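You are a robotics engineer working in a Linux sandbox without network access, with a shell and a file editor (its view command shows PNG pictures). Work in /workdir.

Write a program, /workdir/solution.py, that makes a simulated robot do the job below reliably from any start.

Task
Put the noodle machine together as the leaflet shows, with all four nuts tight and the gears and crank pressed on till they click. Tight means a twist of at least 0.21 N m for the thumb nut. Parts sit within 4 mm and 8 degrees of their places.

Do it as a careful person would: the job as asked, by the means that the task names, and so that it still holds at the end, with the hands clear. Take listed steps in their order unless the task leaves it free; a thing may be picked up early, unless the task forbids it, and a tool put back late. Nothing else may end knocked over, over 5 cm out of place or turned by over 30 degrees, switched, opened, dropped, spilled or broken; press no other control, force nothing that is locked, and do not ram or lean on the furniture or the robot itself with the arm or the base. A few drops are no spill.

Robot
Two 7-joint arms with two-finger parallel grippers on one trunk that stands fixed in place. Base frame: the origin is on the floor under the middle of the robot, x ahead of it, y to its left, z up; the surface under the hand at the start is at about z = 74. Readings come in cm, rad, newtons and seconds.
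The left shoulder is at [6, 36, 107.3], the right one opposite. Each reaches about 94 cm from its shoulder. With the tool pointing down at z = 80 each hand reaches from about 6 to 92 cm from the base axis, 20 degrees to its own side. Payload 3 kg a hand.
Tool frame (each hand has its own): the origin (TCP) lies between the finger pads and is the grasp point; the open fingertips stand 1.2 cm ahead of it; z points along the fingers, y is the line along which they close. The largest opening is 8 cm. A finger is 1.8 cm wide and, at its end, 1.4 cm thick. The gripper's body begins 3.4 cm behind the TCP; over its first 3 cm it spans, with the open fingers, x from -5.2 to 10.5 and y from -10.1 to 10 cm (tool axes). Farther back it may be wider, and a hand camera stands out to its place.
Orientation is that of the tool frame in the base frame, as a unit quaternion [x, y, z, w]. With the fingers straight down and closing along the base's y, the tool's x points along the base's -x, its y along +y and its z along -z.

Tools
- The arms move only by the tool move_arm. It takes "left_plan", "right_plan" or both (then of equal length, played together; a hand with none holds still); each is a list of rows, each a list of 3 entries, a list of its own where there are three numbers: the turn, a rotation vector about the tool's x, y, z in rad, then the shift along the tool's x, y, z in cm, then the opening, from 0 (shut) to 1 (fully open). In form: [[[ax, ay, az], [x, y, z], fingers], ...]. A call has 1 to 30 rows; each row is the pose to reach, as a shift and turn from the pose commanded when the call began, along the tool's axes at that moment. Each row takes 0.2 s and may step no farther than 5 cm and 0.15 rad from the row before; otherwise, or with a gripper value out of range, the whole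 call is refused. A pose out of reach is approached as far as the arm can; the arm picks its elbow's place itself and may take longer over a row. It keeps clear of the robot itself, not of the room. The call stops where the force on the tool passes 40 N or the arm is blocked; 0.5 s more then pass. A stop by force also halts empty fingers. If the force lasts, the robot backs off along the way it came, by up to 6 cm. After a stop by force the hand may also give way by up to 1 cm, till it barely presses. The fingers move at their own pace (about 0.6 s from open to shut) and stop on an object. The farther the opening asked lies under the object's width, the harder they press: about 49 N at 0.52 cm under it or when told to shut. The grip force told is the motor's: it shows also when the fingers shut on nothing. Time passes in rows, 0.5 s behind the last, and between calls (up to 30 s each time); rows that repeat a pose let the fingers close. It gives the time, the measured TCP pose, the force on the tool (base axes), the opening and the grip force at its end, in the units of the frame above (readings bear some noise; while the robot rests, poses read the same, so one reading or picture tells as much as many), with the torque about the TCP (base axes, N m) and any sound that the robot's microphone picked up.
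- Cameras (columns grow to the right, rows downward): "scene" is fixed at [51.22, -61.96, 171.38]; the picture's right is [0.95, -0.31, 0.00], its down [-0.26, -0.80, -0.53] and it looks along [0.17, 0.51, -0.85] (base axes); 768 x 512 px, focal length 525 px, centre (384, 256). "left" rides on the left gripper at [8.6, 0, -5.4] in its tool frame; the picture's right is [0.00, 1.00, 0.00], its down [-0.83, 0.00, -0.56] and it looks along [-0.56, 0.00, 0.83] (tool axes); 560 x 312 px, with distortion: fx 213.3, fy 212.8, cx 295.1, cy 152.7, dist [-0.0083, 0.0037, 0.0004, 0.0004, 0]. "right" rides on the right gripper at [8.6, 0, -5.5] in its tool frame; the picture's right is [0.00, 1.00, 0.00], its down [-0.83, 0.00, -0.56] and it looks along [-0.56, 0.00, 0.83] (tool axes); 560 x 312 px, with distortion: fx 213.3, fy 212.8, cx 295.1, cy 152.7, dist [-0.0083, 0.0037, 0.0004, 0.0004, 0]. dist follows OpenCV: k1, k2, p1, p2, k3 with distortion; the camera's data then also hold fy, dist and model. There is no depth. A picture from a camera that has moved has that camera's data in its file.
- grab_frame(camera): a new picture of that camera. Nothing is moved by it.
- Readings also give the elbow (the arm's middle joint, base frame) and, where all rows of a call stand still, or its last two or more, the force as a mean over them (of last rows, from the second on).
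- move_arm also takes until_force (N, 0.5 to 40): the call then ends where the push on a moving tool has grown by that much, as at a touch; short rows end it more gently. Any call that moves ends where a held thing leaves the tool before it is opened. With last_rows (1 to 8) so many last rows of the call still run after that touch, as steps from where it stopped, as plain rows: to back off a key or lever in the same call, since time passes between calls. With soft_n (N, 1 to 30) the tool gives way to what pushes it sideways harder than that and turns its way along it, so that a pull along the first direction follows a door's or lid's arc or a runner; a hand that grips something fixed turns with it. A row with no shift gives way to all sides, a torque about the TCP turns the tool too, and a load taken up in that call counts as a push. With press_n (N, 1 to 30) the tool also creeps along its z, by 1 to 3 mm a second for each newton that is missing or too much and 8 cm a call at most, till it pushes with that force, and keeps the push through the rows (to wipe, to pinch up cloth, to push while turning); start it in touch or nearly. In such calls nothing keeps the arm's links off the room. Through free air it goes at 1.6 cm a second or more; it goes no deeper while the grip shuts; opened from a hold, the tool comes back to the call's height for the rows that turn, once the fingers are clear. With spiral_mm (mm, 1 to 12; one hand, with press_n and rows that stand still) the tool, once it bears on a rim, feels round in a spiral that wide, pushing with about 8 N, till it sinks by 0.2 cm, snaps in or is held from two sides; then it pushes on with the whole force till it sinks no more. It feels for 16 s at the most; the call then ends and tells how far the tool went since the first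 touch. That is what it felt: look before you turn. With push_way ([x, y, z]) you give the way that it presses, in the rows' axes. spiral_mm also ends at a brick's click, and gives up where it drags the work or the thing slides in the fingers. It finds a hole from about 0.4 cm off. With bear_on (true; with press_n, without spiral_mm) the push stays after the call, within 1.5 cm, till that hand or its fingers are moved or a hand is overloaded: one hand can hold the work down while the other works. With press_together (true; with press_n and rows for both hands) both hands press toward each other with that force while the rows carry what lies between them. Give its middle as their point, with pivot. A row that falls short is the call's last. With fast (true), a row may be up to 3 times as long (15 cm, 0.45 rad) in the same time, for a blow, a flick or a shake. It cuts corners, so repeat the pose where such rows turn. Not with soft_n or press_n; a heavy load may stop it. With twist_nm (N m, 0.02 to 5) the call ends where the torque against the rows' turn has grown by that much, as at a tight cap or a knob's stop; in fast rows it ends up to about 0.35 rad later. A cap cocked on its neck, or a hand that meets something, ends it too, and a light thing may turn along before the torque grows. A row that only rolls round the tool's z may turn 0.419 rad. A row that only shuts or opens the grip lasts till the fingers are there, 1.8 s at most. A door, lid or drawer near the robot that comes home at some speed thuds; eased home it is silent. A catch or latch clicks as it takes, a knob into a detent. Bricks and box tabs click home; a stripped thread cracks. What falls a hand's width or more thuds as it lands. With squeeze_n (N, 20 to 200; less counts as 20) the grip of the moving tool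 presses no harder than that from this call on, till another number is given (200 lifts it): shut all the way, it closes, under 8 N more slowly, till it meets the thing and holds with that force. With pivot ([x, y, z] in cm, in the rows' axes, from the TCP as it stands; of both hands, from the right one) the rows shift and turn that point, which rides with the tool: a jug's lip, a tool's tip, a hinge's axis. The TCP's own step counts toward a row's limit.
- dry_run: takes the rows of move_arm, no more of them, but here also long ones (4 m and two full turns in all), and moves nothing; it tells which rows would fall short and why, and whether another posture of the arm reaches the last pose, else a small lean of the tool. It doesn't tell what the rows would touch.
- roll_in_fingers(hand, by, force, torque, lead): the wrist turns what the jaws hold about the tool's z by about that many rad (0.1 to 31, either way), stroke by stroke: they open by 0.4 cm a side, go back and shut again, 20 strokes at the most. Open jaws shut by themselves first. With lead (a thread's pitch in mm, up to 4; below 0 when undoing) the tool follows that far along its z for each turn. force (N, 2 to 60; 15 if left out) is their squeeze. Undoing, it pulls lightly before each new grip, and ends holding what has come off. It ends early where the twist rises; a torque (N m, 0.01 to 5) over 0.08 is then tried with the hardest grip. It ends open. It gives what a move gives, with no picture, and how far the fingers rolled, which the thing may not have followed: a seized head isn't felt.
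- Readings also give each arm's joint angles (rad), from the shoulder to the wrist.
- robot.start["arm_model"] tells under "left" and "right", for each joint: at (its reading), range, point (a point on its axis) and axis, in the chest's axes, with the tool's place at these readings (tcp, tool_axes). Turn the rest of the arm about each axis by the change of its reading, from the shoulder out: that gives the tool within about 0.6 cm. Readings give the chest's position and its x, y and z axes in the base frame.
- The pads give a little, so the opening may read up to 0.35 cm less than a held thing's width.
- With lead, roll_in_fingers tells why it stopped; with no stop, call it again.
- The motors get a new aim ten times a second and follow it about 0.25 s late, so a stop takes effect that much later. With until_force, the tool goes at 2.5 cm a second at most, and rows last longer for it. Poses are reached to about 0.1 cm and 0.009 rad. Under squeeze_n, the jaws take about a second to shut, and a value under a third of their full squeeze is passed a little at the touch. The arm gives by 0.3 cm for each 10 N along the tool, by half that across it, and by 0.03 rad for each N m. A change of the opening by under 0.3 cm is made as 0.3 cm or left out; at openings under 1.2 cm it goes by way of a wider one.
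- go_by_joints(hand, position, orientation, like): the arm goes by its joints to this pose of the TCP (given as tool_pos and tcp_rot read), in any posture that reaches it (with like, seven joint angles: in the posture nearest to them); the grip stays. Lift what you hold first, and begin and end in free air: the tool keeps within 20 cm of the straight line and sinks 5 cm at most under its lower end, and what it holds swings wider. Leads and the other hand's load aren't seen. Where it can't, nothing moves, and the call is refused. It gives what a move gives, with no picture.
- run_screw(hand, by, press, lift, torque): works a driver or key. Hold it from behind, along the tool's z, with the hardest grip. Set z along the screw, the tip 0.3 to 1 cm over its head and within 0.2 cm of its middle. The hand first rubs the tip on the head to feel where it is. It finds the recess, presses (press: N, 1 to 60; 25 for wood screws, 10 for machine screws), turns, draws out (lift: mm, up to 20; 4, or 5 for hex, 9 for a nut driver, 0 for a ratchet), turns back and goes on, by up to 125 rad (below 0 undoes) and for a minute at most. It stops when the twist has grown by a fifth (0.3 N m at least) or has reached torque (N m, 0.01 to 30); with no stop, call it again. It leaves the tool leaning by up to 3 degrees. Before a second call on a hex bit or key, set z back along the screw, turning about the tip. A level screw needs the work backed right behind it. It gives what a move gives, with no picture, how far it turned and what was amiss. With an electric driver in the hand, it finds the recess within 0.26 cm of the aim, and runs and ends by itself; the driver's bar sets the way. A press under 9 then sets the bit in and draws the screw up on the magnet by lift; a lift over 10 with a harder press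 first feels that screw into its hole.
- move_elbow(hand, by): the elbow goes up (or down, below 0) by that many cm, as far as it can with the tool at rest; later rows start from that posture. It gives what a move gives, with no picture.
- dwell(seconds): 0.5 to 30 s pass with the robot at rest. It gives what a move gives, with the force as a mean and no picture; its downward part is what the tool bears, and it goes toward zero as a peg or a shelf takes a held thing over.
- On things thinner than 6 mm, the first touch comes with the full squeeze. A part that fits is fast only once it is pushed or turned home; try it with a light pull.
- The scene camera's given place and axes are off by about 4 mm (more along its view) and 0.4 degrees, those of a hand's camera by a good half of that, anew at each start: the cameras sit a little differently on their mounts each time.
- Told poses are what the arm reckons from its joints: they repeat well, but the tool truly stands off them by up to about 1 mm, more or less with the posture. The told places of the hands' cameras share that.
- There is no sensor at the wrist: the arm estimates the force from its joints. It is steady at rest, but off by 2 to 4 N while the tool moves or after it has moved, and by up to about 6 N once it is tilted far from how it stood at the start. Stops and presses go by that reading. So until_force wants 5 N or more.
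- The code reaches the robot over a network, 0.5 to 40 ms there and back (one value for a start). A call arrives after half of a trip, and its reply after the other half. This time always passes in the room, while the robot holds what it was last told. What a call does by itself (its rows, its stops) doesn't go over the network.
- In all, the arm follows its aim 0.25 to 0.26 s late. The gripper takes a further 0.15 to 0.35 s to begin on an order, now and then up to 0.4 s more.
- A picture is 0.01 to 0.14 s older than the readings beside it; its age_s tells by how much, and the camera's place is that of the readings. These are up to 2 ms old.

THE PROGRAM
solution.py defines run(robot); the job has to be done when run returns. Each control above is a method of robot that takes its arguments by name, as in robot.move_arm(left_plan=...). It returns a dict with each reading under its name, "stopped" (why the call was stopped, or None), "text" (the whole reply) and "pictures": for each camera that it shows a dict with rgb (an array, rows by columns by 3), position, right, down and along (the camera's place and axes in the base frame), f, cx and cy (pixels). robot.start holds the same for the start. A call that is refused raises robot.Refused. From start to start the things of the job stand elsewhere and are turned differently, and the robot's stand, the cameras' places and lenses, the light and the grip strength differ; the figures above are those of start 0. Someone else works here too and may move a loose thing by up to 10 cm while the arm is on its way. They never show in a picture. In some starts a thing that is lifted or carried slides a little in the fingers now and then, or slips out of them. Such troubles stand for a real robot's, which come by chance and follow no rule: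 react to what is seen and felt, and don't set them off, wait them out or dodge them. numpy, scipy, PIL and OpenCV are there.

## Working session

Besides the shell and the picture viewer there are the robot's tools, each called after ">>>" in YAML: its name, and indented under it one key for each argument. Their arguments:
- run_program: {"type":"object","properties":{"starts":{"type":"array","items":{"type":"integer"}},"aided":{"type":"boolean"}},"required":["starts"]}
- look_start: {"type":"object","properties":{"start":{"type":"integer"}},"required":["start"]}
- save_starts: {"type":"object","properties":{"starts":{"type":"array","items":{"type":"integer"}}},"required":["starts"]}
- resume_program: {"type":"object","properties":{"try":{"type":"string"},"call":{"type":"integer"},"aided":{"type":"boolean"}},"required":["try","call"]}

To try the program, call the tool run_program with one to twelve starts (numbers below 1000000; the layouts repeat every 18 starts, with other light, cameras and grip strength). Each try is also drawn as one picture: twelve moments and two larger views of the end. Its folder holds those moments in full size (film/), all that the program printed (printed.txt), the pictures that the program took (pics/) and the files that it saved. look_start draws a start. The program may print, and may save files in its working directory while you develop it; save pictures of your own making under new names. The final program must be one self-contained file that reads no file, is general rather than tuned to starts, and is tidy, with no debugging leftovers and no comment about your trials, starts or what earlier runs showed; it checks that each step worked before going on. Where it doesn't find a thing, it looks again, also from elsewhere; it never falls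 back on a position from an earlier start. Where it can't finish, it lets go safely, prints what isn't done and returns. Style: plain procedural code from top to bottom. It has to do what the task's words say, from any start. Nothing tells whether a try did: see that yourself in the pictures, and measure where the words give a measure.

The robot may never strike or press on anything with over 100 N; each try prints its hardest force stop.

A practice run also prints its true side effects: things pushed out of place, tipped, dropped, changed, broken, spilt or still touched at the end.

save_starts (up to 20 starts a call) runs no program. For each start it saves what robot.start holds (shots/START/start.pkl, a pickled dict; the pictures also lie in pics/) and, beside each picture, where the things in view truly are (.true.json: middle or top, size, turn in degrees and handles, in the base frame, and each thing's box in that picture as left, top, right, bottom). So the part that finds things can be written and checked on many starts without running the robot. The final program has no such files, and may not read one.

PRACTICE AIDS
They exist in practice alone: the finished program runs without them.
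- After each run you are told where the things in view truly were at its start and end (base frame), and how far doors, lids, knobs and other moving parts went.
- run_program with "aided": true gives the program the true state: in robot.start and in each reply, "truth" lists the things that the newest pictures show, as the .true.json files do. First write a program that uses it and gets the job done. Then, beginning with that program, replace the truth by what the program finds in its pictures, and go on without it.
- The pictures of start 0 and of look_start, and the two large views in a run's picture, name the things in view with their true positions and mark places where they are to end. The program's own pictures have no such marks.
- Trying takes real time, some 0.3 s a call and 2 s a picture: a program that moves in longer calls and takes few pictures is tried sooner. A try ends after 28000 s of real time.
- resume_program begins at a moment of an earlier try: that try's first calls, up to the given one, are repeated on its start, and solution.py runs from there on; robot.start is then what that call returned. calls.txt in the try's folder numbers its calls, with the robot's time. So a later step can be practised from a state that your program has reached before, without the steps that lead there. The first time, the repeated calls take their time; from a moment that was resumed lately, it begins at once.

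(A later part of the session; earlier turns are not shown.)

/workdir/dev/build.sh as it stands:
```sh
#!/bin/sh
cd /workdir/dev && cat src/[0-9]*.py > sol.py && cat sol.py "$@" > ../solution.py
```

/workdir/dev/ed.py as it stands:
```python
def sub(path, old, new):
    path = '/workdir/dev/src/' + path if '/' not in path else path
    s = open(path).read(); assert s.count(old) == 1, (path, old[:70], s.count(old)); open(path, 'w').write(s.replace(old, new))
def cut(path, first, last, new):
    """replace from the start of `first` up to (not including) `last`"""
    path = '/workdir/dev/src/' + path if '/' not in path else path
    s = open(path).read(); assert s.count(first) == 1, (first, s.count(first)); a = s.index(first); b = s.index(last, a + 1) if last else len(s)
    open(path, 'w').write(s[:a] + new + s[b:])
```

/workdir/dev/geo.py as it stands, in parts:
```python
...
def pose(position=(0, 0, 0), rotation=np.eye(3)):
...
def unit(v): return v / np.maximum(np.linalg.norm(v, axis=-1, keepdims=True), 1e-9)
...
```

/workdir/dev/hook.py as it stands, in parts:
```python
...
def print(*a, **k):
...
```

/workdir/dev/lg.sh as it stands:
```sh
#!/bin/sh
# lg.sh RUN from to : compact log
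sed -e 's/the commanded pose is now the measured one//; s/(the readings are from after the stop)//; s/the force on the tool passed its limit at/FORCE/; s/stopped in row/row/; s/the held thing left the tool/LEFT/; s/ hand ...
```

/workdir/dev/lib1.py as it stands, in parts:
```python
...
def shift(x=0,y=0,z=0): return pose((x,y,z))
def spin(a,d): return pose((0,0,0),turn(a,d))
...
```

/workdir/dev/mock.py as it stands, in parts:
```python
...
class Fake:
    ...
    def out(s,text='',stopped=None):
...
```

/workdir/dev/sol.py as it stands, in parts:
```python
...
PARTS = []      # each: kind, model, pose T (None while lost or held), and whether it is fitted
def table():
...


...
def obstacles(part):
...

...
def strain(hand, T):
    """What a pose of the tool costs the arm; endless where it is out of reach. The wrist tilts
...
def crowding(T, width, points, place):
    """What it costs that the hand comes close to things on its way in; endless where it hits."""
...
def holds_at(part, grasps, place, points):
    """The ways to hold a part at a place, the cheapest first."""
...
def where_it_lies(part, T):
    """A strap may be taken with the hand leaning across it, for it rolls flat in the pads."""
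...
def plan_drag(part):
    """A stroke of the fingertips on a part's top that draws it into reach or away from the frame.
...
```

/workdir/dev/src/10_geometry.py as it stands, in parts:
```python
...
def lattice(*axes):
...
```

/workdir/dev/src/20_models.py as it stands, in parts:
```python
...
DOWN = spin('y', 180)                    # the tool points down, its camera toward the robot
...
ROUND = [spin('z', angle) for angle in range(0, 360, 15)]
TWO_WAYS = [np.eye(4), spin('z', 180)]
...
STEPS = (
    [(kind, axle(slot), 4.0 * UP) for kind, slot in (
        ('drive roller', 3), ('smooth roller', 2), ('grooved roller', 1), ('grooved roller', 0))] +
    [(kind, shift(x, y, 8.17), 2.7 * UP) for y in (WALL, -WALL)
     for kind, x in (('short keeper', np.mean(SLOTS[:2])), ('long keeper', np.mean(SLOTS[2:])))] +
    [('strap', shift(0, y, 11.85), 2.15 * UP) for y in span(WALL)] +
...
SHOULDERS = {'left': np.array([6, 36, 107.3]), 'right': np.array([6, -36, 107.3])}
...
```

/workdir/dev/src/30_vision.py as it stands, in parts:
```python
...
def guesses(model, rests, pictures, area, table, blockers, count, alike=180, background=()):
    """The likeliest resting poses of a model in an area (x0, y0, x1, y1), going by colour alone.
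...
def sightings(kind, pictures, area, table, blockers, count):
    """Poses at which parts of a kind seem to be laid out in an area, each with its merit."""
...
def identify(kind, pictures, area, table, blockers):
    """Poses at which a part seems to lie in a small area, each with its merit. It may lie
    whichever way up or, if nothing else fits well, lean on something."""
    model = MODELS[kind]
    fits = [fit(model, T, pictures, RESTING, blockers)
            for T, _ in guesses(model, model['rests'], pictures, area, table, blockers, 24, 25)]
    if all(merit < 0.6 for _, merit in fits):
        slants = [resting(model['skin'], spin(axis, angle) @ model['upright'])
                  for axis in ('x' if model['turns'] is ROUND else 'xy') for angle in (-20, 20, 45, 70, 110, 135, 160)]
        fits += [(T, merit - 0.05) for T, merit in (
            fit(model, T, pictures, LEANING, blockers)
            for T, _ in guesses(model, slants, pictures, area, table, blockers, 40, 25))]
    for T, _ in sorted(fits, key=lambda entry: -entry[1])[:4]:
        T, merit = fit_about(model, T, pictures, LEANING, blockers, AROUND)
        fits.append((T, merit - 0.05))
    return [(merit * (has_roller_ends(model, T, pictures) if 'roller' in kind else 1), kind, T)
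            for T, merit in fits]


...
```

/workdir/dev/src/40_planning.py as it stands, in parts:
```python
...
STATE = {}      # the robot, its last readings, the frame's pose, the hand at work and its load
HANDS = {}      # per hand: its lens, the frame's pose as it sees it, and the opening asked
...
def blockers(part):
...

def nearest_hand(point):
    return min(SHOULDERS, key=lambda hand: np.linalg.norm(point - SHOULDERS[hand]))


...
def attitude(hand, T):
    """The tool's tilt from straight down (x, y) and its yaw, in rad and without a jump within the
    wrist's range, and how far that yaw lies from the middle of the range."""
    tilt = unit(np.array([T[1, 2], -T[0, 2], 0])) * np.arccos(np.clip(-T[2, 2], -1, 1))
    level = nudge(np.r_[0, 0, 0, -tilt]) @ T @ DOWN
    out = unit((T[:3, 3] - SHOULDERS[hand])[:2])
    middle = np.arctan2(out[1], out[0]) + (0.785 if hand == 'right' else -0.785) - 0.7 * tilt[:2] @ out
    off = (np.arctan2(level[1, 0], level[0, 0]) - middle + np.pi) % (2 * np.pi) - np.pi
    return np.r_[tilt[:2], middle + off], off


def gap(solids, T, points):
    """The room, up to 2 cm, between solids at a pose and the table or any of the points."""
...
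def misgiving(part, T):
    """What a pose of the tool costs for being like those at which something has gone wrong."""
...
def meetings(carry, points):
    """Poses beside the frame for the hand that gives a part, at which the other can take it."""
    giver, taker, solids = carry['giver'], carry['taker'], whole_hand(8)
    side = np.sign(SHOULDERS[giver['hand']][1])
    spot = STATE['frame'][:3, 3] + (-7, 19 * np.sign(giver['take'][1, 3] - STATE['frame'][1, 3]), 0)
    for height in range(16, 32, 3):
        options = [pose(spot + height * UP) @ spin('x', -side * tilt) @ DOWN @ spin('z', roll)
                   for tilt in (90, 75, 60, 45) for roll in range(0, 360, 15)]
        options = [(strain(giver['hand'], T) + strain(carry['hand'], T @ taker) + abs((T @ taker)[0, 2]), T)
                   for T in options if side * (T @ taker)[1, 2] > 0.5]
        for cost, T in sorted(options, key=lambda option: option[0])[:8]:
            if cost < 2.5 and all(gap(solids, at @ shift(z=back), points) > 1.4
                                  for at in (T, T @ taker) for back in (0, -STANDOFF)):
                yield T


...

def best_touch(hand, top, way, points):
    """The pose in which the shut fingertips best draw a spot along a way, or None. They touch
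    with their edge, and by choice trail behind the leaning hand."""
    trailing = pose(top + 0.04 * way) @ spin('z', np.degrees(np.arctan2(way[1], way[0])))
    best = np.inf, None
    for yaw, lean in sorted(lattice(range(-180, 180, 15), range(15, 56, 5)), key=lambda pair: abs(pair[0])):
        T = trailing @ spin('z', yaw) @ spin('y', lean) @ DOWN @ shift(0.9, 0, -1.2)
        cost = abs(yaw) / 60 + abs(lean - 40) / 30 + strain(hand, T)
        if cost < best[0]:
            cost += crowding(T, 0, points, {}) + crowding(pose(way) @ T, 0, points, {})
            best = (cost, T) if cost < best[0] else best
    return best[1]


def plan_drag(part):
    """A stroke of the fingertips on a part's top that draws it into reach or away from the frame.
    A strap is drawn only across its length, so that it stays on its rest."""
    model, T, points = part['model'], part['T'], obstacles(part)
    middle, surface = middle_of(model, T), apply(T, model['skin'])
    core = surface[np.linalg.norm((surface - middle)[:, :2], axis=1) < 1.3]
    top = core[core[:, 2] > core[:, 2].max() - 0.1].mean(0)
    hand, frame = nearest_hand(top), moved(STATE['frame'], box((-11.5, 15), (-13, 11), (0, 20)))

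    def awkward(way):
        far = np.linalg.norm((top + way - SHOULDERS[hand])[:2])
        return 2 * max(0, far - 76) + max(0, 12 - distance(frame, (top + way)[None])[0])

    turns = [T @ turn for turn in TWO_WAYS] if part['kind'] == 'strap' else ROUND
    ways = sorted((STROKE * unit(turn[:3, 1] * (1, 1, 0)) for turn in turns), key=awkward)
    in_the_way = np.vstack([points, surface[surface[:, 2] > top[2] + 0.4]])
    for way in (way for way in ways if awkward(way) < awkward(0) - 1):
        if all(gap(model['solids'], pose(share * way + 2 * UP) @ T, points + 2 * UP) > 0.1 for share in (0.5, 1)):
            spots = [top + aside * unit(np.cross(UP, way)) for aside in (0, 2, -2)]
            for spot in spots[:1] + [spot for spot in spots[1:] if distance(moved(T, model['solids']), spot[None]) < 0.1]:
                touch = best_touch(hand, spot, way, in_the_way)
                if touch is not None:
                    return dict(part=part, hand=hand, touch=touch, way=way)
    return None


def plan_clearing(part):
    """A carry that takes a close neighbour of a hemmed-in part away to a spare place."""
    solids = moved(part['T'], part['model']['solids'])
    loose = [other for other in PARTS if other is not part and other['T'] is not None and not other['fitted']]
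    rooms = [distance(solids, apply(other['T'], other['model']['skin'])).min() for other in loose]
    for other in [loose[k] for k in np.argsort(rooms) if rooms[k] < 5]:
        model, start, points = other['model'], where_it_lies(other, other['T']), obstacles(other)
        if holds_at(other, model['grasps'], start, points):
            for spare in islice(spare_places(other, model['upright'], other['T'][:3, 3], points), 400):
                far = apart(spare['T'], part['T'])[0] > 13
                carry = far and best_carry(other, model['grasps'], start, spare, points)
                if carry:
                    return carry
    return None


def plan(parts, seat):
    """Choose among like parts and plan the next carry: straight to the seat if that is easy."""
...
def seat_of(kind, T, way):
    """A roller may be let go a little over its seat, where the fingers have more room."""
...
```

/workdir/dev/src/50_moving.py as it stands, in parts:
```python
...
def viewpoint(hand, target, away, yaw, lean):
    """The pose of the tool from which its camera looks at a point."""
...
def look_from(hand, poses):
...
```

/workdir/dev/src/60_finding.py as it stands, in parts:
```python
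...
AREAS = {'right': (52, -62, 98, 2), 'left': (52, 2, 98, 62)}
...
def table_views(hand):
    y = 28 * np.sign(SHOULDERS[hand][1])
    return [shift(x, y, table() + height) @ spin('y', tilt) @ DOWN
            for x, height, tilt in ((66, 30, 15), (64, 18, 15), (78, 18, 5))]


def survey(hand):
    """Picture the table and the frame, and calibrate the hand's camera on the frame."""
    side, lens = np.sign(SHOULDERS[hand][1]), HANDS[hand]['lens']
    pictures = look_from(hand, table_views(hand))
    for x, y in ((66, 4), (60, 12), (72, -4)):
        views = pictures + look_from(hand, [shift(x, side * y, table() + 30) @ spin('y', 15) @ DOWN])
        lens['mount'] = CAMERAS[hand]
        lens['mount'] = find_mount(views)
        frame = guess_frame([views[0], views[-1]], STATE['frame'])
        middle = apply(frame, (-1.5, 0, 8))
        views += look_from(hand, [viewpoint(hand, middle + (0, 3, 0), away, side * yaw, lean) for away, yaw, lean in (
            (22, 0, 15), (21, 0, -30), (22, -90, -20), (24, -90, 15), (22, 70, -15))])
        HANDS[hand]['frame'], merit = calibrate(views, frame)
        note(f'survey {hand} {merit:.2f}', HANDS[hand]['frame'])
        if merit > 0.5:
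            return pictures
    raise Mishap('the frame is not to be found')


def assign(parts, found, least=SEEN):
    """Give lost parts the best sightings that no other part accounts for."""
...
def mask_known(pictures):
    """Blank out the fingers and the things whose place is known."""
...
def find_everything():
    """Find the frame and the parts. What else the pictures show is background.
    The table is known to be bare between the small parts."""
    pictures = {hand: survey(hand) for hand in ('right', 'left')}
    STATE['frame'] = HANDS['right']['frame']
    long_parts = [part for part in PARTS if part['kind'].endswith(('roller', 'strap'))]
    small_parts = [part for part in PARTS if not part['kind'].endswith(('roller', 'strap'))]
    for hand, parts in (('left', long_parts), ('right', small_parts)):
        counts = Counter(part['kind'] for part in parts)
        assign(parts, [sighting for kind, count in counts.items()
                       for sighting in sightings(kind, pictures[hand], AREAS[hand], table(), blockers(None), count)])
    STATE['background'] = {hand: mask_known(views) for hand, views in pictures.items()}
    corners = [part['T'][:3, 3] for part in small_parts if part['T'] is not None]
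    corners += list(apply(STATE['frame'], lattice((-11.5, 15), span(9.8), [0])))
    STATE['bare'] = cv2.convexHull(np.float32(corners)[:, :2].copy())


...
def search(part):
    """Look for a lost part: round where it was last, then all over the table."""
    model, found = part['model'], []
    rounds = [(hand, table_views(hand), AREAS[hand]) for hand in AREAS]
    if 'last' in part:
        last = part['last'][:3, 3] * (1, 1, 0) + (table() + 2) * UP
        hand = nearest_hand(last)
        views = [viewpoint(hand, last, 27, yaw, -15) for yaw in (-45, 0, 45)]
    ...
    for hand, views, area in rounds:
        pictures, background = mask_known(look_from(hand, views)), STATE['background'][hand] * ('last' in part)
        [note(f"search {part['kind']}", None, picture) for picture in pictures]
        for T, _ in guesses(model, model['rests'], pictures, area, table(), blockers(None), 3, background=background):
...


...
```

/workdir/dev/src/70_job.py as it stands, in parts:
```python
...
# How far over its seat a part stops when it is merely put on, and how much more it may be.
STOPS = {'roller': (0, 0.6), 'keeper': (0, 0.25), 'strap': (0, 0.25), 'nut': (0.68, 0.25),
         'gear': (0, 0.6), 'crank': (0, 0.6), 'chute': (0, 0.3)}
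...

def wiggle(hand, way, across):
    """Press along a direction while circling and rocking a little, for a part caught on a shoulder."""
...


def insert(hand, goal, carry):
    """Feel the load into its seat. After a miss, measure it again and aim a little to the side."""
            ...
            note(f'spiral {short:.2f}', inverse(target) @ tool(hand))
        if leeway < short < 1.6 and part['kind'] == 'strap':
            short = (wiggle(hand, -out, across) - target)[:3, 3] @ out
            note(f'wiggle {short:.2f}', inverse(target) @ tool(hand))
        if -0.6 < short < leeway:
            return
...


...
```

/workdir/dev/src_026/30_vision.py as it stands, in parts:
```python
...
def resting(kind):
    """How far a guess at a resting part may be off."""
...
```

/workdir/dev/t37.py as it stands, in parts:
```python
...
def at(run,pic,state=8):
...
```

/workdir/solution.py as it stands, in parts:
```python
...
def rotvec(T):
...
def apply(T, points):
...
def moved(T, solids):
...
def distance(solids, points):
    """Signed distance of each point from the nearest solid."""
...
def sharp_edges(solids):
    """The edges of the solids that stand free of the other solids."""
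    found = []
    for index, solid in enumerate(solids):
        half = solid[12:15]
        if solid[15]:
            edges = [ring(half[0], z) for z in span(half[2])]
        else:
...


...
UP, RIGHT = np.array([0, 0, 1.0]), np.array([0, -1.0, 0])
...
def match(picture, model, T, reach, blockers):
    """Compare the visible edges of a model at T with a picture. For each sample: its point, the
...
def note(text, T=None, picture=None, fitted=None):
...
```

```bash
cd /workdir/dev; cat t27.py | head -20; ls ../runs/034_start70/dev | tail -2; sh lg.sh 034_start70 "state 17" "zzzz" 170 | cut -c1-170 | tail -40
```

```text
from mock import *
import glob,sol
def load(path):
    r=Fake();begin(r);s=pickle.load(open(path,'rb'));STATE.update(s['state']);HANDS.update(s['hands']);PARTS[:]=[dict(p,model=MODELS[p['kind']],mishaps=[]) for p in s['parts']];return r
def fallen(path):
    kind=path.split('fallen_')[1][:-4].replace('_',' ');load(path)
    return kind,[p for p in PARTS if p['kind']==kind and p['T'] is not None and p['T'][2,2]<0.98][-1]
if __name__=='__main__':
  for path in sorted(glob.glob('../runs/027_*/state_fallen_*.pkl')):
    kind,part=fallen(path);m=part['model'];pts=obstacles(part);st=where_it_lies(part,part['T'])
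    seat=seat_of(*next(s for s in STEPS if s[0]==kind));seat['T']=shift(x=100)@seat['T'];t=time.time();c=plan_rescue(part,st,seat,pts)
    print(path[12:-4].replace('/state_fallen',''),middle_of(m,part['T']).round(),'up',part['T'][2,:3].round(1),'holds',len(holds_at(part,m['pinches'],st,pts)),c and (c['hand'],'giver' in c,round(float(c['cost']),1),c['goal']['T'][:2,3].round(),c['goal']['T'][2,2].round(1)),round(time.time()-t),'s',flush=True)
135.pkl
136.pkl
== state 17 at call 628 cpu 295
[635 1566s] search small gear w 8.01 p125
[635 1566s] search small gear w 8.01 p126
[635 1566s] search small gear w 8.01 p127
[641 1578s] inspect small gear [86.79 -12.13 75.38 0. 0. 0.] w 8.01 p128
[641 1578s] inspect small gear [86.79 -12.13 75.38 0. 0. 0.] w 8.01 p129
[641 1578s] inspect small gear [86.79 -12.13 75.38 0. 0. 0.] w 8.01 p130
[641 1578s] spotted small gear 0.77 [87.62 -12.12 74.03 0.01 -0.01 -0.01] w 8.01 
[647 1602s] search small gear w 8.01 p131
[647 1602s] search small gear w 8.01 p132
[647 1602s] search small gear w 8.01 p133
[653 1614s] inspect small gear [86.82 -12.12 75.38 0. 0. 0.] w 8.01 p134
[653 1614s] inspect small gear [86.82 -12.12 75.38 0. 0. 0.] w 8.01 p135
[653 1614s] inspect small gear [86.82 -12.12 75.38 0. 0. 0.] w 8.01 p136
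[653 1614s] spotted small gear 0.77 [87.61 -12.11 74.03 0. -0.01 -0.] w 8.01 
PRINT not done: fit a small gear, fit a crank, fit a chute, tighten a nut, tighten a nut, tighten a nut, tighten a nut
```

```bash
cd /workdir/dev; sh lg.sh 034_start63 "DROPPED nut" "zzzz" 150 | grep -v "^\[.*\(held\|gripped\|short\|inspect\|search\)" | head -70
```

```text
== DROPPED nut up 0.49 at [74.02 -22.08 79.98]
PRINT nut: dev drop
[365 910s] close nut 0.74 [0. -0.02 -0.01 0.01 -0.02 0.12] w 8.0 p77
[365 910s] close small gear 0.75 [-0.03 -0.01 -0. 0.03 0.02 0.03] w 8.0 p78
[365 910s] spotted nut 0.77 [71.17 -14.44 75.58 -179.98 0.03 -0.01] w 8.0 
[365 910s] plan nut right 0.7 False False [60. -22. 75.68 -90. 155.88 0.] w 8.0 
[367 934s] close nut 0.78 [0. 0.01 0. 0.01 -0.01 0.] w 3.81 p82
[378 954s] plan nut left 0.7 False True [78.91 4.47 88.33 109.57 142.79 -0.] w 3.81 
[383 970s] close nut 0.68 [-0.02 0.02 -0.01 0. -0.01 -0.02] w 3.84 p84
 [393] move_arm [78.88 4.51 88.91] [-9.9 3.7 3.4] 2.64 the left tool went since the first touch: [0.02, -0.04, -0.03] | row 8 (left: it sank and bears
[393 994s] spiral 0.04 [0.04 -0.02 -0.04 0.23 0.3 2.03] w 2.64 
[398 1000s] seat nut 0.86 [0.12 -0. 0.39 0.14 -0.98 0.] w 3.94 p86
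== state 11 at call 398 cpu 196
[398 1000s] plan nut right 0.3 False True [60.29 4.47 88.33 -109.57 142.8 -0.02] w 3.94 
[403 1014s] close nut 0.80 [0.01 -0.04 -0. 0.01 -0.01 0.02] w 3.81 p87
== DROPPED nut up 0.49 at [63.98 -18.01 79.99]
PRINT nut: dev drop
[424 1055s] close nut 0.65 [0.13 -0.06 0.01 0.02 0.01 0.02] w 8.0 p91
[424 1055s] spotted nut 0.71 [68.32 -13.89 74.44 40.81 4.94 13.2] w 8.0 
[424 1055s] plan nut right 0.0 False True [60.29 4.47 88.33 -109.57 142.8 -0.02] w 8.0 
[426 1065s] close nut 0.77 [0. 0.02 -0.01 0.01 -0.01 0.01] w 3.78 p95
== DROPPED nut up 0.39 at [76.05 -45.97 82.02]
PRINT nut: dev drop
[448 1111s] close red gear 0.69 [-0.06 0.04 -0.01 -0.02 -0.01 0.05] w 8.0 p99
[448 1111s] spotted nut 0.50 [88.66 -52.99 75.36 25.84 113. 112.98] w 8.0 
[448 1111s] plan drag nut right [-0. -4.5 0.] False [68.21 -14.55 77.96 -108.05 -82.91 -56.25] w 8.0 
[451 1141s] close nut 0.74 [-0.01 0.03 -0.04 0. 0.19 0.22] w 0.0 p103
[468 1172s] close nut 0.69 [0.01 -0.03 0.01 0.02 0.02 -0.] w 7.94 p107
[468 1172s] spotted nut 0.70 [68.37 -13.47 74.37 30.9 -5.64 -13.26] w 7.94 
[468 1172s] plan drag nut right [-0. -4.5 0.] False [68.26 -13.78 77.86 -108.05 -82.91 -56.25] w 7.94 
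[471 1203s] close nut 0.83 [0.02 0.01 -0.01 -0.01 -0.08 -0.13] w 0.0 p111
[488 1235s] close nut 0.69 [-0.01 0.02 -0. 0.02 0.02 0.01] w 7.97 p115
[488 1235s] spotted nut 0.75 [68.54 -13.63 74.36 31.96 -8.25 -34.6] w 7.97 
[488 1235s] plan drag nut right [-0. -4.5 0.] False [68.63 -14.07 77.86 -108.05 -82.91 -56.25] w 7.97 
[491 1263s] close nut 0.77 [-0.06 -0.01 0. -0.08 1.09 1.71] w 0.0 p119
[508 1294s] close nut 0.68 [0.03 -0.01 0. 0.03 0.01 -0.02] w 7.97 p123
[508 1294s] spotted nut 0.74 [68.51 -13.54 74.38 32.48 -9.09 -25.75] w 7.97 
[508 1294s] plan drag nut right [-0. -4.5 0.] False [68.46 -13.94 77.88 -108.05 -82.91 -56.25] w 7.97 
[511 1325s] close nut 0.77 [-0.02 0.02 -0.01 0.04 1.3 1.96] w 0.0 p127
[528 1356s] close nut 0.73 [-0.01 -0. 0. 0.03 0.01 -0.] w 7.97 p131
[528 1356s] spotted nut 0.74 [68.56 -13.62 74.35 32.4 -8.99 -35.4] w 7.97 
[528 1356s] plan drag nut right [-0. -4.5 0.] False [68.63 -14.07 77.85 -108.05 -82.91 -56.25] w 7.97 
[531 1386s] close nut 0.78 [-0.03 0.01 -0.01 -0.06 1.12 1.71] w 0.0 p135
[548 1417s] close nut 0.69 [0.01 0. 0.01 0.03 0.01 -0.01] w 7.97 p139
[548 1417s] spotted nut 0.73 [68.39 -13.55 74.36 31.79 -6.47 -15.84] w 7.97 
[548 1417s] plan drag nut right [-0. -4.5 0.] False [68.28 -13.89 77.86 -108.05 -82.91 -56.25] w 7.97 
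[551 1445s] close nut 0.79 [0.03 -0. -0. -0.03 -0.42 -0.67] w 0.0 p143
[568 1475s] close nut 0.70 [-0.02 -0.01 0. 0.02 0.01 0.01] w 7.97 p147
[568 1475s] spotted nut 0.76 [68.42 -13.53 74.34 32.12 -7.42 -17.29] w 7.97 
[568 1475s] plan drag nut right [-0. -4.5 0.] False [68.31 -13.88 77.83 -108.05 -82.91 -56.25] w 7.97 
[571 1501s] close nut 0.78 [-0.02 -0.01 0. 0. 0.18 0.28] w 0.0 p151
[588 1532s] close nut 0.71 [0.03 0.01 0.02 0.02 0.01 0.] w 7.97 p155
[588 1532s] spotted nut 0.75 [68.33 -13.65 74.3 30.08 -6.63 -15.55] w 7.97 
[588 1532s] plan drag nut right [-0. -4.5 0.] False [68.23 -13.93 77.78 -108.05 -82.91 -56.25] w 7.97 
[591 1558s] close nut 0.84 [0.01 -0. -0. -0.02 -0.16 -0.26] w 0.0 p159
[608 1589s] close nut 0.70 [-0.01 -0. 0.01 0.03 0.01 0.] w 7.97 p163
[608 1589s] spotted nut 0.74 [68.38 -13.66 74.24 29.57 -7.92 -23.22] w 7.97 
[608 1589s] plan drag nut right [-0. -4.5 0.] False [68.36 -13.94 77.72 -108.05 -82.91 -56.25] w 7.97 
[611 1616s] close nut 0.81 [-0.01 0.01 -0.01 0.01 0.22 0.37] w 0.0 p167
[628 1647s] close nut 0.71 [0.02 -0. 0.01 0.02 0.01 0.02] w 8.0 p171
[628 1647s] spotted nut 0.73 [68.21 -14.38 73.98 0.01 -0.01 -0.05] w 8.0 
[628 1647s] plan drag nut right [-0. -4.5 0.] False [68.21 -15.03 77. -94.15 -94.15 -49.01] w 8.0 
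[631 1684s] close nut 0.81 [0.02 0.06 0. 0. 0. -0.01] w 0.0 p175
[648 1714s] close nut 0.70 [-0. -0.01 -0. 0.02 0.01 0.03] w 7.97 p179
[648 1714s] spotted nut 0.75 [68.09 -14.59 73.98 0.02 -0.01 -0.04] w 7.97 
[648 1714s] plan drag nut right [-0. -4.5 0.] False [68.09 -15.24 77. -94.15 -94.15 -49.01] w 7.97 
[651 1745s] close nut 0.78 [0.03 0.04 -0. 0. -0. -0.01] w 0.0 p183
[668 1776s] close nut 0.62 [-0.02 0. 0. 0.02 0.01 0.01] w 7.97 p187
[668 1776s] spotted nut 0.72 [68.27 -14.78 74.44 40.93 2.66 7.15] w 7.97 
[668 1776s] plan drag nut right [-0. -4.5 0.] False [68.27 -15.46 77.96 -94.15 -94.15 -49.01] w 7.97 
```

```bash
cd /workdir/dev; cp -r src src_034; sh build.sh; cat > t40.py <<'E'
from t37 import *
r,d=at('034_start70',136,17)
part=[p for p in PARTS if p['kind']=='small gear' and not p['fitted']][0]
part['T']=shift(87.61,-12.11,table())
for p in PARTS:
    if not p['fitted']: print(p['kind'], None if p['T'] is None else p['T'][:3,3].round(1))
pts=obstacles(part); m=part['model']
print('grasps',len(holds_at(part,m['grasps'],where_it_lies(part,part['T']),pts)),'pinches',len(holds_at(part,m['pinches'],where_it_lies(part,part['T']),pts)))
print(plan_drag(part))
top=part['T'][:3,3]+(0,0,2.18)
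for hand in SHOULDERS:
  for yaw in range(0,360,15):
    row=[]
    for lean in (0,15,25,35,45,55,65):
        T=pose(top)@spin('z',yaw)@spin('y',lean)@DOWN@shift(0.9,0,-1.2)
        s=strain(hand,T);c=crowding(T,0,pts,{})
        row.append(f"{s:4.1f}/{c:3.1f}")
    print(hand,yaw,' '.join(row))
E
OMP_NUM_THREADS=1 python3 t40.py
```

```text
small gear [ 87.6 -12.1  74. ]
crank [ 69.7 -47.1  74. ]
chute [ 89.7 -29.5  74.1]
grasps 0 pinches 0
None
left 0  inf/inf  inf/inf  inf/inf  inf/0.5  inf/0.0  inf/0.0  inf/0.5
left 15  inf/inf  inf/inf  inf/1.6  inf/0.0  inf/0.0  inf/0.0  inf/0.5
left 30  inf/inf  inf/inf  inf/inf  inf/inf  inf/inf  inf/1.3  inf/0.5
left 45  inf/inf  inf/inf  inf/inf  inf/inf  inf/inf  inf/inf  inf/inf
left 60  inf/inf  inf/inf  inf/inf  inf/inf  inf/inf  inf/inf  inf/inf
left 75  inf/inf  inf/inf  inf/inf  inf/inf  inf/inf  inf/inf  inf/inf
left 90  inf/inf  inf/inf  inf/inf  inf/inf  inf/inf  inf/inf  inf/inf
left 105  inf/0.7  inf/inf  inf/inf  inf/inf  inf/inf  inf/inf  inf/inf
left 120  inf/0.8  inf/inf  inf/inf  inf/inf  inf/inf  inf/inf  inf/inf
left 135  inf/0.4  inf/inf  inf/inf  inf/inf  inf/inf  inf/inf  inf/inf
left 150  inf/0.7  inf/inf  inf/inf  inf/inf  inf/inf  inf/inf  inf/inf
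left 165  inf/0.5  inf/inf  inf/inf  inf/inf  inf/inf  inf/inf  inf/inf
left 180  inf/0.0  inf/inf  inf/inf  inf/inf  inf/inf  inf/inf  inf/inf
left 195  inf/inf  inf/inf  inf/inf  inf/inf  inf/inf  inf/inf  inf/inf
left 210  inf/inf  inf/inf  inf/inf  inf/inf  inf/inf  inf/inf  inf/inf
left 225  inf/inf  inf/inf  inf/inf  inf/inf  inf/inf  inf/inf  inf/inf
left 240  inf/inf  inf/inf  inf/inf  inf/inf  inf/inf  inf/inf  inf/inf
left 255  inf/inf  inf/inf  inf/inf  inf/inf  inf/inf  inf/inf  inf/inf
left 270  inf/inf  inf/inf  inf/inf  inf/inf  inf/0.7  inf/0.2  inf/inf
left 285  inf/inf  inf/1.0  inf/0.2  inf/0.0  inf/0.0  inf/0.0  inf/2.0
left 300  inf/inf  inf/inf  inf/0.1  inf/0.0  inf/0.0  inf/0.0  inf/0.5
left 315  inf/inf  inf/inf  inf/0.1  inf/0.0  inf/0.0  inf/0.0  inf/0.5
left 330  inf/inf  inf/1.8  inf/1.8  inf/0.1  inf/0.0  inf/0.0  inf/0.5
left 345  inf/inf  inf/inf  inf/inf  inf/0.3  inf/0.0  inf/0.0  inf/0.5
right 0  inf/inf  inf/inf  inf/inf  inf/0.5  inf/0.0  inf/0.0  inf/0.5
right 15  inf/inf  inf/inf  inf/1.6  inf/0.0  inf/0.0  inf/0.0  inf/0.5
right 30  inf/inf  inf/inf  inf/inf  inf/inf  inf/inf  inf/1.3  inf/0.5
right 45  inf/inf  inf/inf  inf/inf  inf/inf  inf/inf  inf/inf  inf/inf
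right 60  inf/inf  inf/inf  inf/inf  inf/inf  inf/inf  inf/inf  inf/inf
right 75  inf/inf  inf/inf  inf/inf  inf/inf  inf/inf  inf/inf  inf/inf
right 90  inf/inf  inf/inf  inf/inf  inf/inf  inf/inf  inf/inf  inf/inf
right 105  inf/0.7  inf/inf  inf/inf  inf/inf  inf/inf  inf/inf  inf/inf
right 120  inf/0.8  inf/inf  inf/inf  inf/inf  inf/inf  inf/inf  inf/inf
right 135  inf/0.4  inf/inf  inf/inf  inf/inf  inf/inf  inf/inf  inf/inf
right 150  inf/0.7  inf/inf  inf/inf  0.3/inf  0.4/inf  0.4/inf  0.4/inf
right 165  inf/0.5  inf/inf  0.6/inf  0.4/inf  0.5/inf  0.5/inf  0.5/inf
right 180  inf/0.0  inf/inf  0.5/inf  0.6/inf  0.6/inf  0.6/inf  0.7/inf
right 195  inf/inf  inf/inf  0.7/inf  0.7/inf  0.8/inf  0.8/inf  inf/inf
right 210  inf/inf  inf/inf  inf/inf  inf/inf  inf/inf  inf/inf  inf/inf
right 225  inf/inf  inf/inf  inf/inf  inf/inf  inf/inf  inf/inf  inf/inf
right 240  inf/inf  inf/inf  inf/inf  inf/inf  inf/inf  1.0/inf  1.0/inf
right 255  inf/inf  inf/inf  inf/inf  inf/inf  inf/inf  1.4/inf  1.5/inf
right 270  inf/inf  inf/inf  inf/inf  inf/inf  inf/0.7  inf/0.2  inf/inf
right 285  inf/inf  inf/1.0  inf/0.2  inf/0.0  inf/0.0  inf/0.0  inf/2.0
right 300  inf/inf  inf/inf  inf/0.1  inf/0.0  inf/0.0  inf/0.0  inf/0.5
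right 315  inf/inf  inf/inf  inf/0.1  inf/0.0  inf/0.0  inf/0.0  inf/0.5
right 330  inf/inf  inf/1.8  inf/1.8  inf/0.1  inf/0.0  inf/0.0  inf/0.5
right 345  inf/inf  inf/inf  inf/inf  inf/0.3  inf/0.0  inf/0.0  inf/0.5
```

```bash
cd /workdir/dev; cat > t40.py <<'E'
from t37 import *
r,d=at('034_start70',136,17)
part=[p for p in PARTS if p['kind']=='small gear' and not p['fitted']][0]
part['T']=shift(87.61,-12.11,table())
pts=obstacles(part); m=part['model']
top=part['T'][:3,3]+(0,0,2.18)
hand='right'
for roll in range(0,360,30):
  for yaw in range(120,300,10):
    for lean in range(10,75,5):
        T=pose(top)@spin('z',yaw)@spin('y',lean)@DOWN@spin('z',roll)@shift(0,0,-1.8)
        s=strain(hand,T)
        if s<np.inf:
            c=crowding(T,0,pts,{})
            if c<np.inf: print(roll,yaw,lean,round(s,1),round(c,1))
E
OMP_NUM_THREADS=1 python3 t40.py | head -50
```

```text
60 230 20 1.0 0.6
60 230 25 0.6 1.0
90 230 20 0.8 0.7
90 230 25 0.4 0.2
90 230 30 0.4 0.2
90 230 35 0.4 0.6
90 240 25 0.7 0
90 240 30 0.5 0
120 230 30 0.3 2.0
120 230 35 0.3 0.7
120 240 25 0.6 0.0
120 240 30 0.3 0
120 240 35 0.4 0.3
120 250 30 1.1 0
120 250 35 0.7 0.3
330 250 40 0.6 1.2
330 250 45 0.6 0.1
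330 250 50 0.6 1.8
```

```bash
cd /workdir/dev; python3 - <<'E'
from ed import *
cut('40_planning.py','def best_touch(','def plan_drag(','''def best_touch(hand, spot, way, points):
    """The pose in which the shut fingertips best draw a spot along a way, or None. They touch
    with an edge, and by choice trail behind the leaning hand."""
    trailing, best = pose(spot) @ spin('z', np.degrees(np.arctan2(way[1], way[0]))), (np.inf, None)
    for roll, edge in ((0, 0.9), (90, 1.4), (-90, 1.4)):
        for yaw, lean in sorted(lattice(range(-180, 180, 15), range(15, 56, 5)), key=lambda pair: abs(pair[0])):
            T = trailing @ spin('z', yaw) @ spin('y', lean) @ DOWN @ shift(edge, 0, -1.2) @ spin('z', roll)
            cost = (abs(yaw) + abs(roll)) / 60 + abs(lean - 40) / 30 + strain(hand, T)
            if cost < best[0]:
                cost += crowding(T, 0, points, {}) + crowding(pose(way) @ T, 0, points, {})
                best = (cost, T) if cost < best[0] else best
    return best[1]


''')
sub('40_planning.py','''    A strap is drawn only across its length, so that it stays on its rest."""''','''    A strap is drawn only across its length, so that it stays on its rest. The other parts are
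    touched behind their middle, or they would tip."""''')
sub('40_planning.py','''                touch = best_touch(hand, spot, way, in_the_way)''','''                touch = best_touch(hand, spot + ahead * unit(way), way, in_the_way)''')
sub('40_planning.py','''    turns = [T @ turn for turn in TWO_WAYS] if part['kind'] == 'strap' else ROUND
''','''    turns, ahead = ([T @ turn for turn in TWO_WAYS], 0.18) if part['kind'] == 'strap' else (ROUND, -0.45)
''')
cut('70_job.py','def wiggle(','def insert(','')
cut('70_job.py',"        if leeway < short < 1.6 and part['kind'] == 'strap':","        if -0.6 < short < leeway:",'')
E
sh build.sh; cat > t40.py <<'E'
from t37 import *
r,d=at('034_start70',136,17)
part=[p for p in PARTS if p['kind']=='small gear' and not p['fitted']][0]
part['T']=shift(87.61,-12.11,table())
for k in range(4):
    t=time.time();c=plan([part],seat_of(*STEPS[17]))
    if c: print('carry',c['cost'],'way' in c['goal']);break
    s=plan_drag(part);print(s and (s['way'].round(1),s['touch'][:3,2].round(2)),time.time()-t)
    if not s: break
    part['T']=pose(s['way'])@part['T']
E
OMP_NUM_THREADS=1 python3 t40.py; grep -h "short\|spiral\|wiggle\|strap" ../runs/034_start*/log.txt | grep -A8 "plan strap.*True \[" | grep -v "close\|held\|plan\|seat\|spotted" | cut -c1-110 | head -70
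```

```text
(array([-2.2, -3.9,  0. ]), array([ 0.25,  0.43, -0.87])) 1.4435522556304932
(array([-3.9, -2.2,  0. ]), array([ 0.22,  0.13, -0.97])) 1.8204693794250488
carry 2.2533380658487947 True
[181 425s] short 1.48 [ 0.    0.02 -1.48 -0.11  0.15  0.11] w 1.86 
[182 429s] spiral 1.43 [-0.    0.   -1.43 -0.34 -0.08  0.22] w 1.86 
[184 436s] wiggle 1.33 [-0.04 -0.02 -1.33 -0.34 -0.08  0.34] w 1.86 
[188 442s] short 1.32 [ 0.03 -0.   -1.32 -0.01  0.25  0.1 ] w 1.86 
[189 450s] spiral 0.28 [ 0.01 -0.02 -0.28 -0.59 -0.32 -0.01] w 1.83 
--
[218 514s] short 1.50 [ 0.04  0.03 -1.5  -0.    0.14  0.07] w 1.86 
[219 518s] spiral 1.46 [ 0.1   0.02 -1.46 -0.12 -0.43 -0.04] w 1.86 
[221 525s] wiggle 1.39 [ 0.06  0.01 -1.39 -0.23 -0.77  0.07] w 1.86 
[225 530s] short 1.40 [-0.02  0.04 -1.4   0.1   0.56  0.08] w 1.86 
[226 536s] spiral 0.17 [ 0.14  0.03 -0.17  0.33  0.9  -0.04] w 1.83 
--
[485 1304s] short 1.34 [-0.   -0.01 -1.34  0.03 -0.16  0.07] w 1.85 
[486 1309s] spiral -0.12 [-0.13  0.05  0.12  0.26  0.3  -0.16] w 1.78 
[509 1362s] short 0.14 [-0.01  0.01 -0.14  0.23 -0.12 -0.05] w 1.82 
[617 1685s] short 0.08 [ 0.04 -0.01 -0.08 -0.13  0.22 -0.11] w 2.67 
[696 1916s] short -0.01 [-0.04 -0.04  0.    0.03 -0.02  0.19] w 2.71 
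[746 2058s] short 0.60 [ 0.04 -0.   -0.6   0.04  0.13  0.01] w 2.67 
[747 2068s] spiral 0.08 [ 0.07 -0.03 -0.08 -0.1   0.84  0.94] w 2.64 
--
[292 732s] short 0.12 [-0.04 -0.05 -0.12 -0.09 -0.44 -0.11] w 1.74 
PRINT strap: it is not where it was
[315 782s] search strap  w 7.97 p64
[315 782s] search strap  w 7.97 p65
[315 782s] search strap  w 7.97 p66
[321 795s] inspect strap [88.25 13.73 74.88  0.    0.    0.  ] w 7.97 p67
[321 795s] inspect strap [88.25 13.73 74.88  0.    0.    0.  ] w 7.97 p68
[321 795s] inspect strap [88.25 13.73 74.88  0.    0.    0.  ] w 7.97 p69
--
[332 823s] short 0.30 [-0.09 -0.01 -0.29 -0.08  0.11  0.32] w 1.74 
[333 829s] spiral 0.24 [ 0.02 -0.02 -0.24  0.12 -0.46 -0.15] w 1.74 
[392 987s] short 0.59 [ 0.02 -0.02 -0.59 -0.3  -0.02  0.15] w 2.67 
[393 994s] spiral 0.04 [ 0.04 -0.02 -0.04  0.23  0.3   2.03] w 2.64 
--
[248 624s] short 0.08 [ 0.    0.01 -0.08 -0.15 -0.29  0.14] w 1.85 
[270 673s] short 2.16 [-0.07 -0.01 -2.16  0.2   0.05  0.15] w 1.85 
[271 676s] spiral 0.12 [ 0.04  0.01 -0.12 -0.72  0.17 -0.31] w 1.81 
[286 706s] short 0.66 [ 0.03 -0.01 -0.66 -0.15  0.18  0.22] w 2.66 
[287 709s] spiral 0.07 [ 0.11 -0.03 -0.07  0.09 -0.09  0.12] w 2.66 
[306 746s] short 0.09 [ 0.05 -0.   -0.09 -0.08  0.34 -0.04] w 2.66 
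--
[280 694s] short 2.04 [ 0.02 -0.07 -2.04 -0.04 -0.07  0.18] w 1.87 
[281 698s] spiral -0.18 [-0.11 -0.05  0.18 -0.38  0.62 -0.05] w 1.77 
[304 747s] short 2.03 [-0.04  0.05 -2.03  0.09  0.07 -0.05] w 1.87 
[305 755s] spiral 0.12 [-0.03  0.04 -0.12 -0.37  0.41 -0.16] w 1.84 
[363 934s] short -0.01 [ 0.02 -0.05  0.01  0.03  0.    0.05] w 2.72 
[382 976s] short 0.06 [ 0.02 -0.   -0.06 -0.07 -0.04 -0.19] w 2.72 
[469 1233s] short -0.01 [-0.07  0.01  0.01  0.1  -0.14  0.36] w 2.72 
--
[269 660s] short -0.12 [-0.04 -0.04  0.12 -0.17 -0.08 -0.09] w 1.82 
[291 708s] short 1.06 [-0.03  0.05 -1.06  0.17  0.41  0.2 ] w 1.85 
[292 722s] spiral -0.13 [-0.13  0.03  0.13  0.18  0.18  0.89] w 1.76 
[350 890s] short 0.03 [ 0.06 -0.05 -0.03  0.21  0.4   0.09] w 2.74 
[395 993s] short 0.07 [ 0.01  0.01 -0.07 -0.16 -0.19 -0.21] w 2.72 
[411 1022s] short 0.64 [ 0.02 -0.01 -0.64  0.01  0.01 -0.08] w 2.69 
```

```bash
cd /workdir/dev; python3 - <<'E'
from ed import *
sub('70_job.py',"'strap': (0, 0.25)","'strap': (0, 0.4)")
E
cat > final.py <<'E'
"""Build the plain program: the sources without their log lines."""
import glob, re
text = ''.join(open(path).read() for path in sorted(glob.glob('/workdir/dev/src/[0-9]*.py')))
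lines = [line for line in text.split('\n') if not re.match(r'\s*\[?note\(', line)]
text = '\n'.join(lines).rstrip('\n') + '\n'
assert 'note(' not in text
open('/workdir/solution.py', 'w').write(text)
print(len(lines), 'lines')
E
python3 final.py; awk 'length>112 {print FILENAME":"FNR": "length": "$0}' ../solution.py; python3 -m pyflakes ../solution.py; python3 -m pycodestyle --max-line-length=120 ../solution.py | head; wc ../solution.py src/*
```

```text
1781 lines
../solution.py:723: 119:                   for axis in ('x' if model['turns'] is ROUND else 'xy') for angle in (-20, 20, 45, 70, 110, 135, 160)]
../solution.py:826: 114:     if outward > 0.26 + 0.013 * np.linalg.norm(out) or not lost - 2.75 < off * np.sign(SHOULDERS[hand][1]) < 2.75:
../solution.py:860: 118:         costs = [strain(hand, T) + 1.5 * drop + misgiving(part, T) if abs(T[2, 1]) < 0.6 or 'way' in place else np.inf
../solution.py:895: 114:     return sorted((dict(part=part, hand=hand, grasp=grasp, take=T, leave=T, goal=place, cost=cost + grasp['cost'])
../solution.py:961: 114:     costs = np.linalg.norm(spots - near[:2], axis=1) + 1.5 * np.maximum(STATE['frame'][0, 3] - 6 - spots[:, 0], 0)
../solution.py:1046: 114:         if all(gap(model['solids'], pose(share * way + 2 * UP) @ T, points + 2 * UP) > 0.1 for share in (0.5, 1)):
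../solution.py:1048: 122:             for spot in spots[:1] + [spot for spot in spots[1:] if distance(moved(T, model['solids']), spot[None]) < 0.1]:
../solution.py:1121: 113:     return {hand + '_plan': [[rotvec(T).tolist(), T[:3, 3].tolist(), HANDS[hand]['opening'] / 8] for T in steps]}
../solution.py:1320: 118:         views += look_from(hand, [viewpoint(hand, middle + (0, 3, 0), away, side * yaw, lean) for away, yaw, lean in (
../solution.py:1353: 117:                        for sighting in sightings(kind, pictures[hand], AREAS[hand], table(), blockers(None), count)])
../solution.py:1397: 118:         for T, _ in guesses(model, model['rests'], pictures, area, table(), blockers(None), 3, background=background):
../solution.py:1758: 120:     STATE.update(robot=robot, readings=dict(robot.start), frame=shift(70, 0, 74), hand='left', load=None, clicked=False)
  1780  10972  83851 ../solution.py
   184    851   6384 src/10_geometry.py
   220   1595  11859 src/20_models.py
   334   2354  18061 src/30_vision.py
   352   2449  18019 src/40_planning.py
   206   1047   8142 src/50_moving.py
   156   1042   8107 src/60_finding.py
   342   1735  14475 src/70_job.py
  3574  22045 168898 total
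python3.13: No module named pyflakes
python3.13: No module named pycodestyle
```

```bash
cd /workdir/dev; python3 - <<'E'
from ed import *
sub('30_vision.py',"""        slants = [resting(model['skin'], spin(axis, angle) @ model['upright'])
                  for axis in ('x' if model['turns'] is ROUND else 'xy') for angle in (-20, 20, 45, 70, 110, 135, 160)]
""","""        slants = [resting(model['skin'], spin(axis, angle) @ model['upright'])
                  for axis in ('x' if model['turns'] is ROUND else 'xy')
                  for angle in (-20, 20, 45, 70, 110, 135, 160)]
""")
sub('40_planning.py',"""    if outward > 0.26 + 0.013 * np.linalg.norm(out) or not lost - 2.75 < off * np.sign(SHOULDERS[hand][1]) < 2.75:
""","""    if outward > 0.26 + 0.013 * np.linalg.norm(out) or not lost - 2.75 < off * side_of(hand) < 2.75:
""")
sub('40_planning.py',"""def nearest_hand(point):""","""def side_of(hand):
    return 1 if hand == 'left' else -1


def nearest_hand(point):""")
sub('40_planning.py',"(0.785 if hand == 'right' else -0.785)","-0.785 * side_of(hand)")
sub('40_planning.py',"middle = np.arctan2(out[1], out[0]) + -0.785 * side_of(hand)","middle = np.arctan2(out[1], out[0]) - 0.785 * side_of(hand)")
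sub('40_planning.py',"np.sign(SHOULDERS[giver['hand']][1])","side_of(giver['hand'])")
sub('50_moving.py',"np.sign(SHOULDERS[hand][1])","side_of(hand)")
sub('60_finding.py',"y = 28 * np.sign(SHOULDERS[hand][1])","y = 28 * side_of(hand)")
sub('60_finding.py',"side, lens = np.sign(SHOULDERS[hand][1]), HANDS","side, lens = side_of(hand), HANDS")
sub('40_planning.py',"""        costs = [strain(hand, T) + 1.5 * drop + misgiving(part, T) if abs(T[2, 1]) < 0.6 or 'way' in place else np.inf
                 for T, drop in options]
""","""        options = [(T, drop) for T, drop in options if abs(T[2, 1]) < 0.6 or 'way' in place]
        costs = [strain(hand, T) + 1.5 * drop + misgiving(part, T) for T, drop in options]
""")
sub('40_planning.py',"""    return sorted((dict(part=part, hand=hand, grasp=grasp, take=T, leave=T, goal=place, cost=cost + grasp['cost'])
                   for hand, grasp, cost, T in holds if cost < np.inf), key=lambda hold: hold['cost'])
""","""    holds = [dict(part=part, hand=hand, grasp=grasp, take=T, leave=T, goal=place, cost=cost + grasp['cost'])
             for hand, grasp, cost, T in holds if cost < np.inf]
    return sorted(holds, key=lambda hold: hold['cost'])
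""")
sub('40_planning.py',"""    costs = np.linalg.norm(spots - near[:2], axis=1) + 1.5 * np.maximum(STATE['frame'][0, 3] - 6 - spots[:, 0], 0)
    for x, y in spots[np.argsort(costs)]:
""","""    in_front = np.maximum(STATE['frame'][0, 3] - 6 - spots[:, 0], 0)
    for x, y in spots[np.argsort(np.linalg.norm(spots - near[:2], axis=1) + 1.5 * in_front)]:
""")
cut('40_planning.py',"    for way in (way for way in ways if awkward(way) < awkward(0) - 1):","def plan_clearing","""    for way in (way for way in ways if awkward(way) < awkward(0) - 1):
        if min(gap(model['solids'], pose(k * way + 2 * UP) @ T, points + 2 * UP) for k in (0.5, 1)) <= 0.1:
            continue
        for aside in (0, 2, -2):
            spot = top + aside * unit(np.cross(UP, way))
            if not aside or distance(moved(T, model['solids']), spot[None])[0] < 0.1:
                touch = best_touch(hand, spot + ahead * unit(way), way, in_the_way)
                if touch is not None:
                    return dict(part=part, hand=hand, touch=touch, way=way)
    return None


""")
sub('50_moving.py',"""    return {hand + '_plan': [[rotvec(T).tolist(), T[:3, 3].tolist(), HANDS[hand]['opening'] / 8] for T in steps]}
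""","""    opening = HANDS[hand]['opening'] / 8
    return {hand + '_plan': [[rotvec(T).tolist(), T[:3, 3].tolist(), opening] for T in steps]}
""")
sub('60_finding.py',"""        middle = apply(frame, (-1.5, 0, 8))
        views += look_from(hand, [viewpoint(hand, middle + (0, 3, 0), away, side * yaw, lean) for away, yaw, lean in (
            (22, 0, 15), (21, 0, -30), (22, -90, -20), (24, -90, 15), (22, 70, -15))])
""","""        target = apply(frame, (-1.5, 3, 8))
        views += look_from(hand, [viewpoint(hand, target, away, side * yaw, lean) for away, yaw, lean in (
            (22, 0, 15), (21, 0, -30), (22, -90, -20), (24, -90, 15), (22, 70, -15))])
""")
sub('60_finding.py',"""        counts = Counter(part['kind'] for part in parts)
        assign(parts, [sighting for kind, count in counts.items()
                       for sighting in sightings(kind, pictures[hand], AREAS[hand], table(), blockers(None), count)])
""","""        found = []
        for kind, count in Counter(part['kind'] for part in parts).items():
            found += sightings(kind, pictures[hand], AREAS[hand], table(), blockers(None), count)
        assign(parts, found)
""")
sub('60_finding.py',"""        pictures, background = mask_known(look_from(hand, views)), STATE['background'][hand] * ('last' in part)
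""","""        pictures = mask_known(look_from(hand, views))
        background = STATE['background'][hand] if 'last' in part else []
""")
sub('60_finding.py',"""        for T, _ in guesses(model, model['rests'], pictures, area, table(), blockers(None), 3, background=background):
""","""        for T, _ in guesses(model, model['rests'], pictures, area, table(), blockers(None), 3, 180, background):
""")
sub('70_job.py',"""    STATE.update(robot=robot, readings=dict(robot.start), frame=shift(70, 0, 74), hand='left', load=None, clicked=False)
""","""    \"\"\"Until the frame is found, it is taken to be somewhere on the table ahead.\"\"\"
    STATE.update(robot=robot, readings=dict(robot.start), frame=shift(70, 0, 74),
                 hand='left', load=None, clicked=False)
""")
E
python3 final.py; awk 'length>110 {print FNR": "length": "$0}' ../solution.py; sh build.sh; (OMP_NUM_THREADS=1 python3 mock.py "[0,3]" > ma.txt 2>&1 &  OMP_NUM_THREADS=1 python3 mock.py "[10,12]" > mb.txt 2>&1; wait); tail -5 ma.txt mb.txt | cut -c1-250
```

```text
1794 lines
317: 111:                       hub_grasps(1.8, (0, 15, -15, 30, -30)), pinches, holes=[ring(0.64, 1.68), ring(0.64, 0)],
600: 112:                 for i, j, k in np.round(apply(spin('z', yaw), points) / CELL + (margin, margin, 0)).astype(int):
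677: 112:     crest = apply(T, [(0, 0, z) for z in (-6.1, -5.7, -5.3, 5.3, 5.7, 6.1)]) + 0.9 * model['solids'][0, 12] * UP
1025: 112:         for yaw, lean in sorted(lattice(range(-180, 180, 15), range(15, 56, 5)), key=lambda pair: abs(pair[0])):
1373: 112:     T, merit = fit_about(part['model'], before, pictures, (1.2, 1.2, 0.1, 0.5, 0.5, 15), blockers(part), AROUND)
1386: 112:     views = {yaw: feasible(hand, viewpoint(hand, spot, 16, yaw, 0)) for yaw in (70, 0, -70, 35, -35, 105, -105)}
1408: 112:         for T, _ in guesses(model, model['rests'], pictures, area, table(), blockers(None), 3, 180, background):
1428: 112:     (0.6, 0, 0), (-0.6, 0, 0), (0, 0.5, 0), *((0, 0, side * angle) for angle in (7, 16, 28) for side in SIDES))]
1485: 112:     if off > 0.8 or off > 0.12 and strain(hand, T) + crowding(T, grasp['width'], obstacles(part), {}) == np.inf:tail: option used in invalid context -- 5
```

```bash
cd /workdir/dev; cut -c1-400 ma.txt | tail -n 6; cut -c1-400 mb.txt | tail -n 6; cmp ../solution.py sol.py; python3 final.py; python3 -c "
import ast,sys
src=open('/workdir/solution.py').read();t=ast.parse(src)
names={n.id for n in ast.walk(t) if isinstance(n,ast.Name) and isinstance(n.ctx,ast.Load)}
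for n in t.body:
    if isinstance(n,ast.FunctionDef) and n.name not in names: print('unused',n.name)
    if isinstance(n,ast.Assign):
        for x in ast.walk(n.targets[0]):
            if isinstance(x,ast.Name) and x.id not in names: print('unused',x.id)
    if isinstance(n,(ast.Import,ast.ImportFrom)):
        for a in n.names:
            if (a.asname or a.name) not in names: print('unused import',a.name)
"
```

```text
0 cpu 22 robot 1844 calls 424 fitted 20 ['plan drag strap left [-4.5  0.1 -0. ] False [92. 22.]', 'plan nut right 0.3 False False [ 58. -20.]', 'plan nut right 1.8 False False [ 68. -24.]', 'plan chute right 2.2 False False [ 86. -24.]']
3 cpu 15 robot 1824 calls 409 fitted 20 ['plan drag strap left [-4.39 -1.    0.  ] False [92. 18.]', 'plan nut right 0.3 False False [ 58. -20.]', 'plan chute right 3.6 False False [ 87. -30.]']
10 cpu 12 robot 1784 calls 399 fitted 20 ['plan short keeper right 2.9 False False [ 62. -12.]', 'plan drag strap left [-4.32 -1.27 -0.  ] False [94. 36.]']
12 cpu 23 robot 1830 calls 412 fitted 20 ['plan drag strap left [-4.41  0.9   0.  ] False [93. 24.]', 'plan nut right 0.3 False False [ 58. -20.]', 'plan nut right 1.1 False False [ 68. -24.]']
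1794 lines
unused import chain
unused run
```

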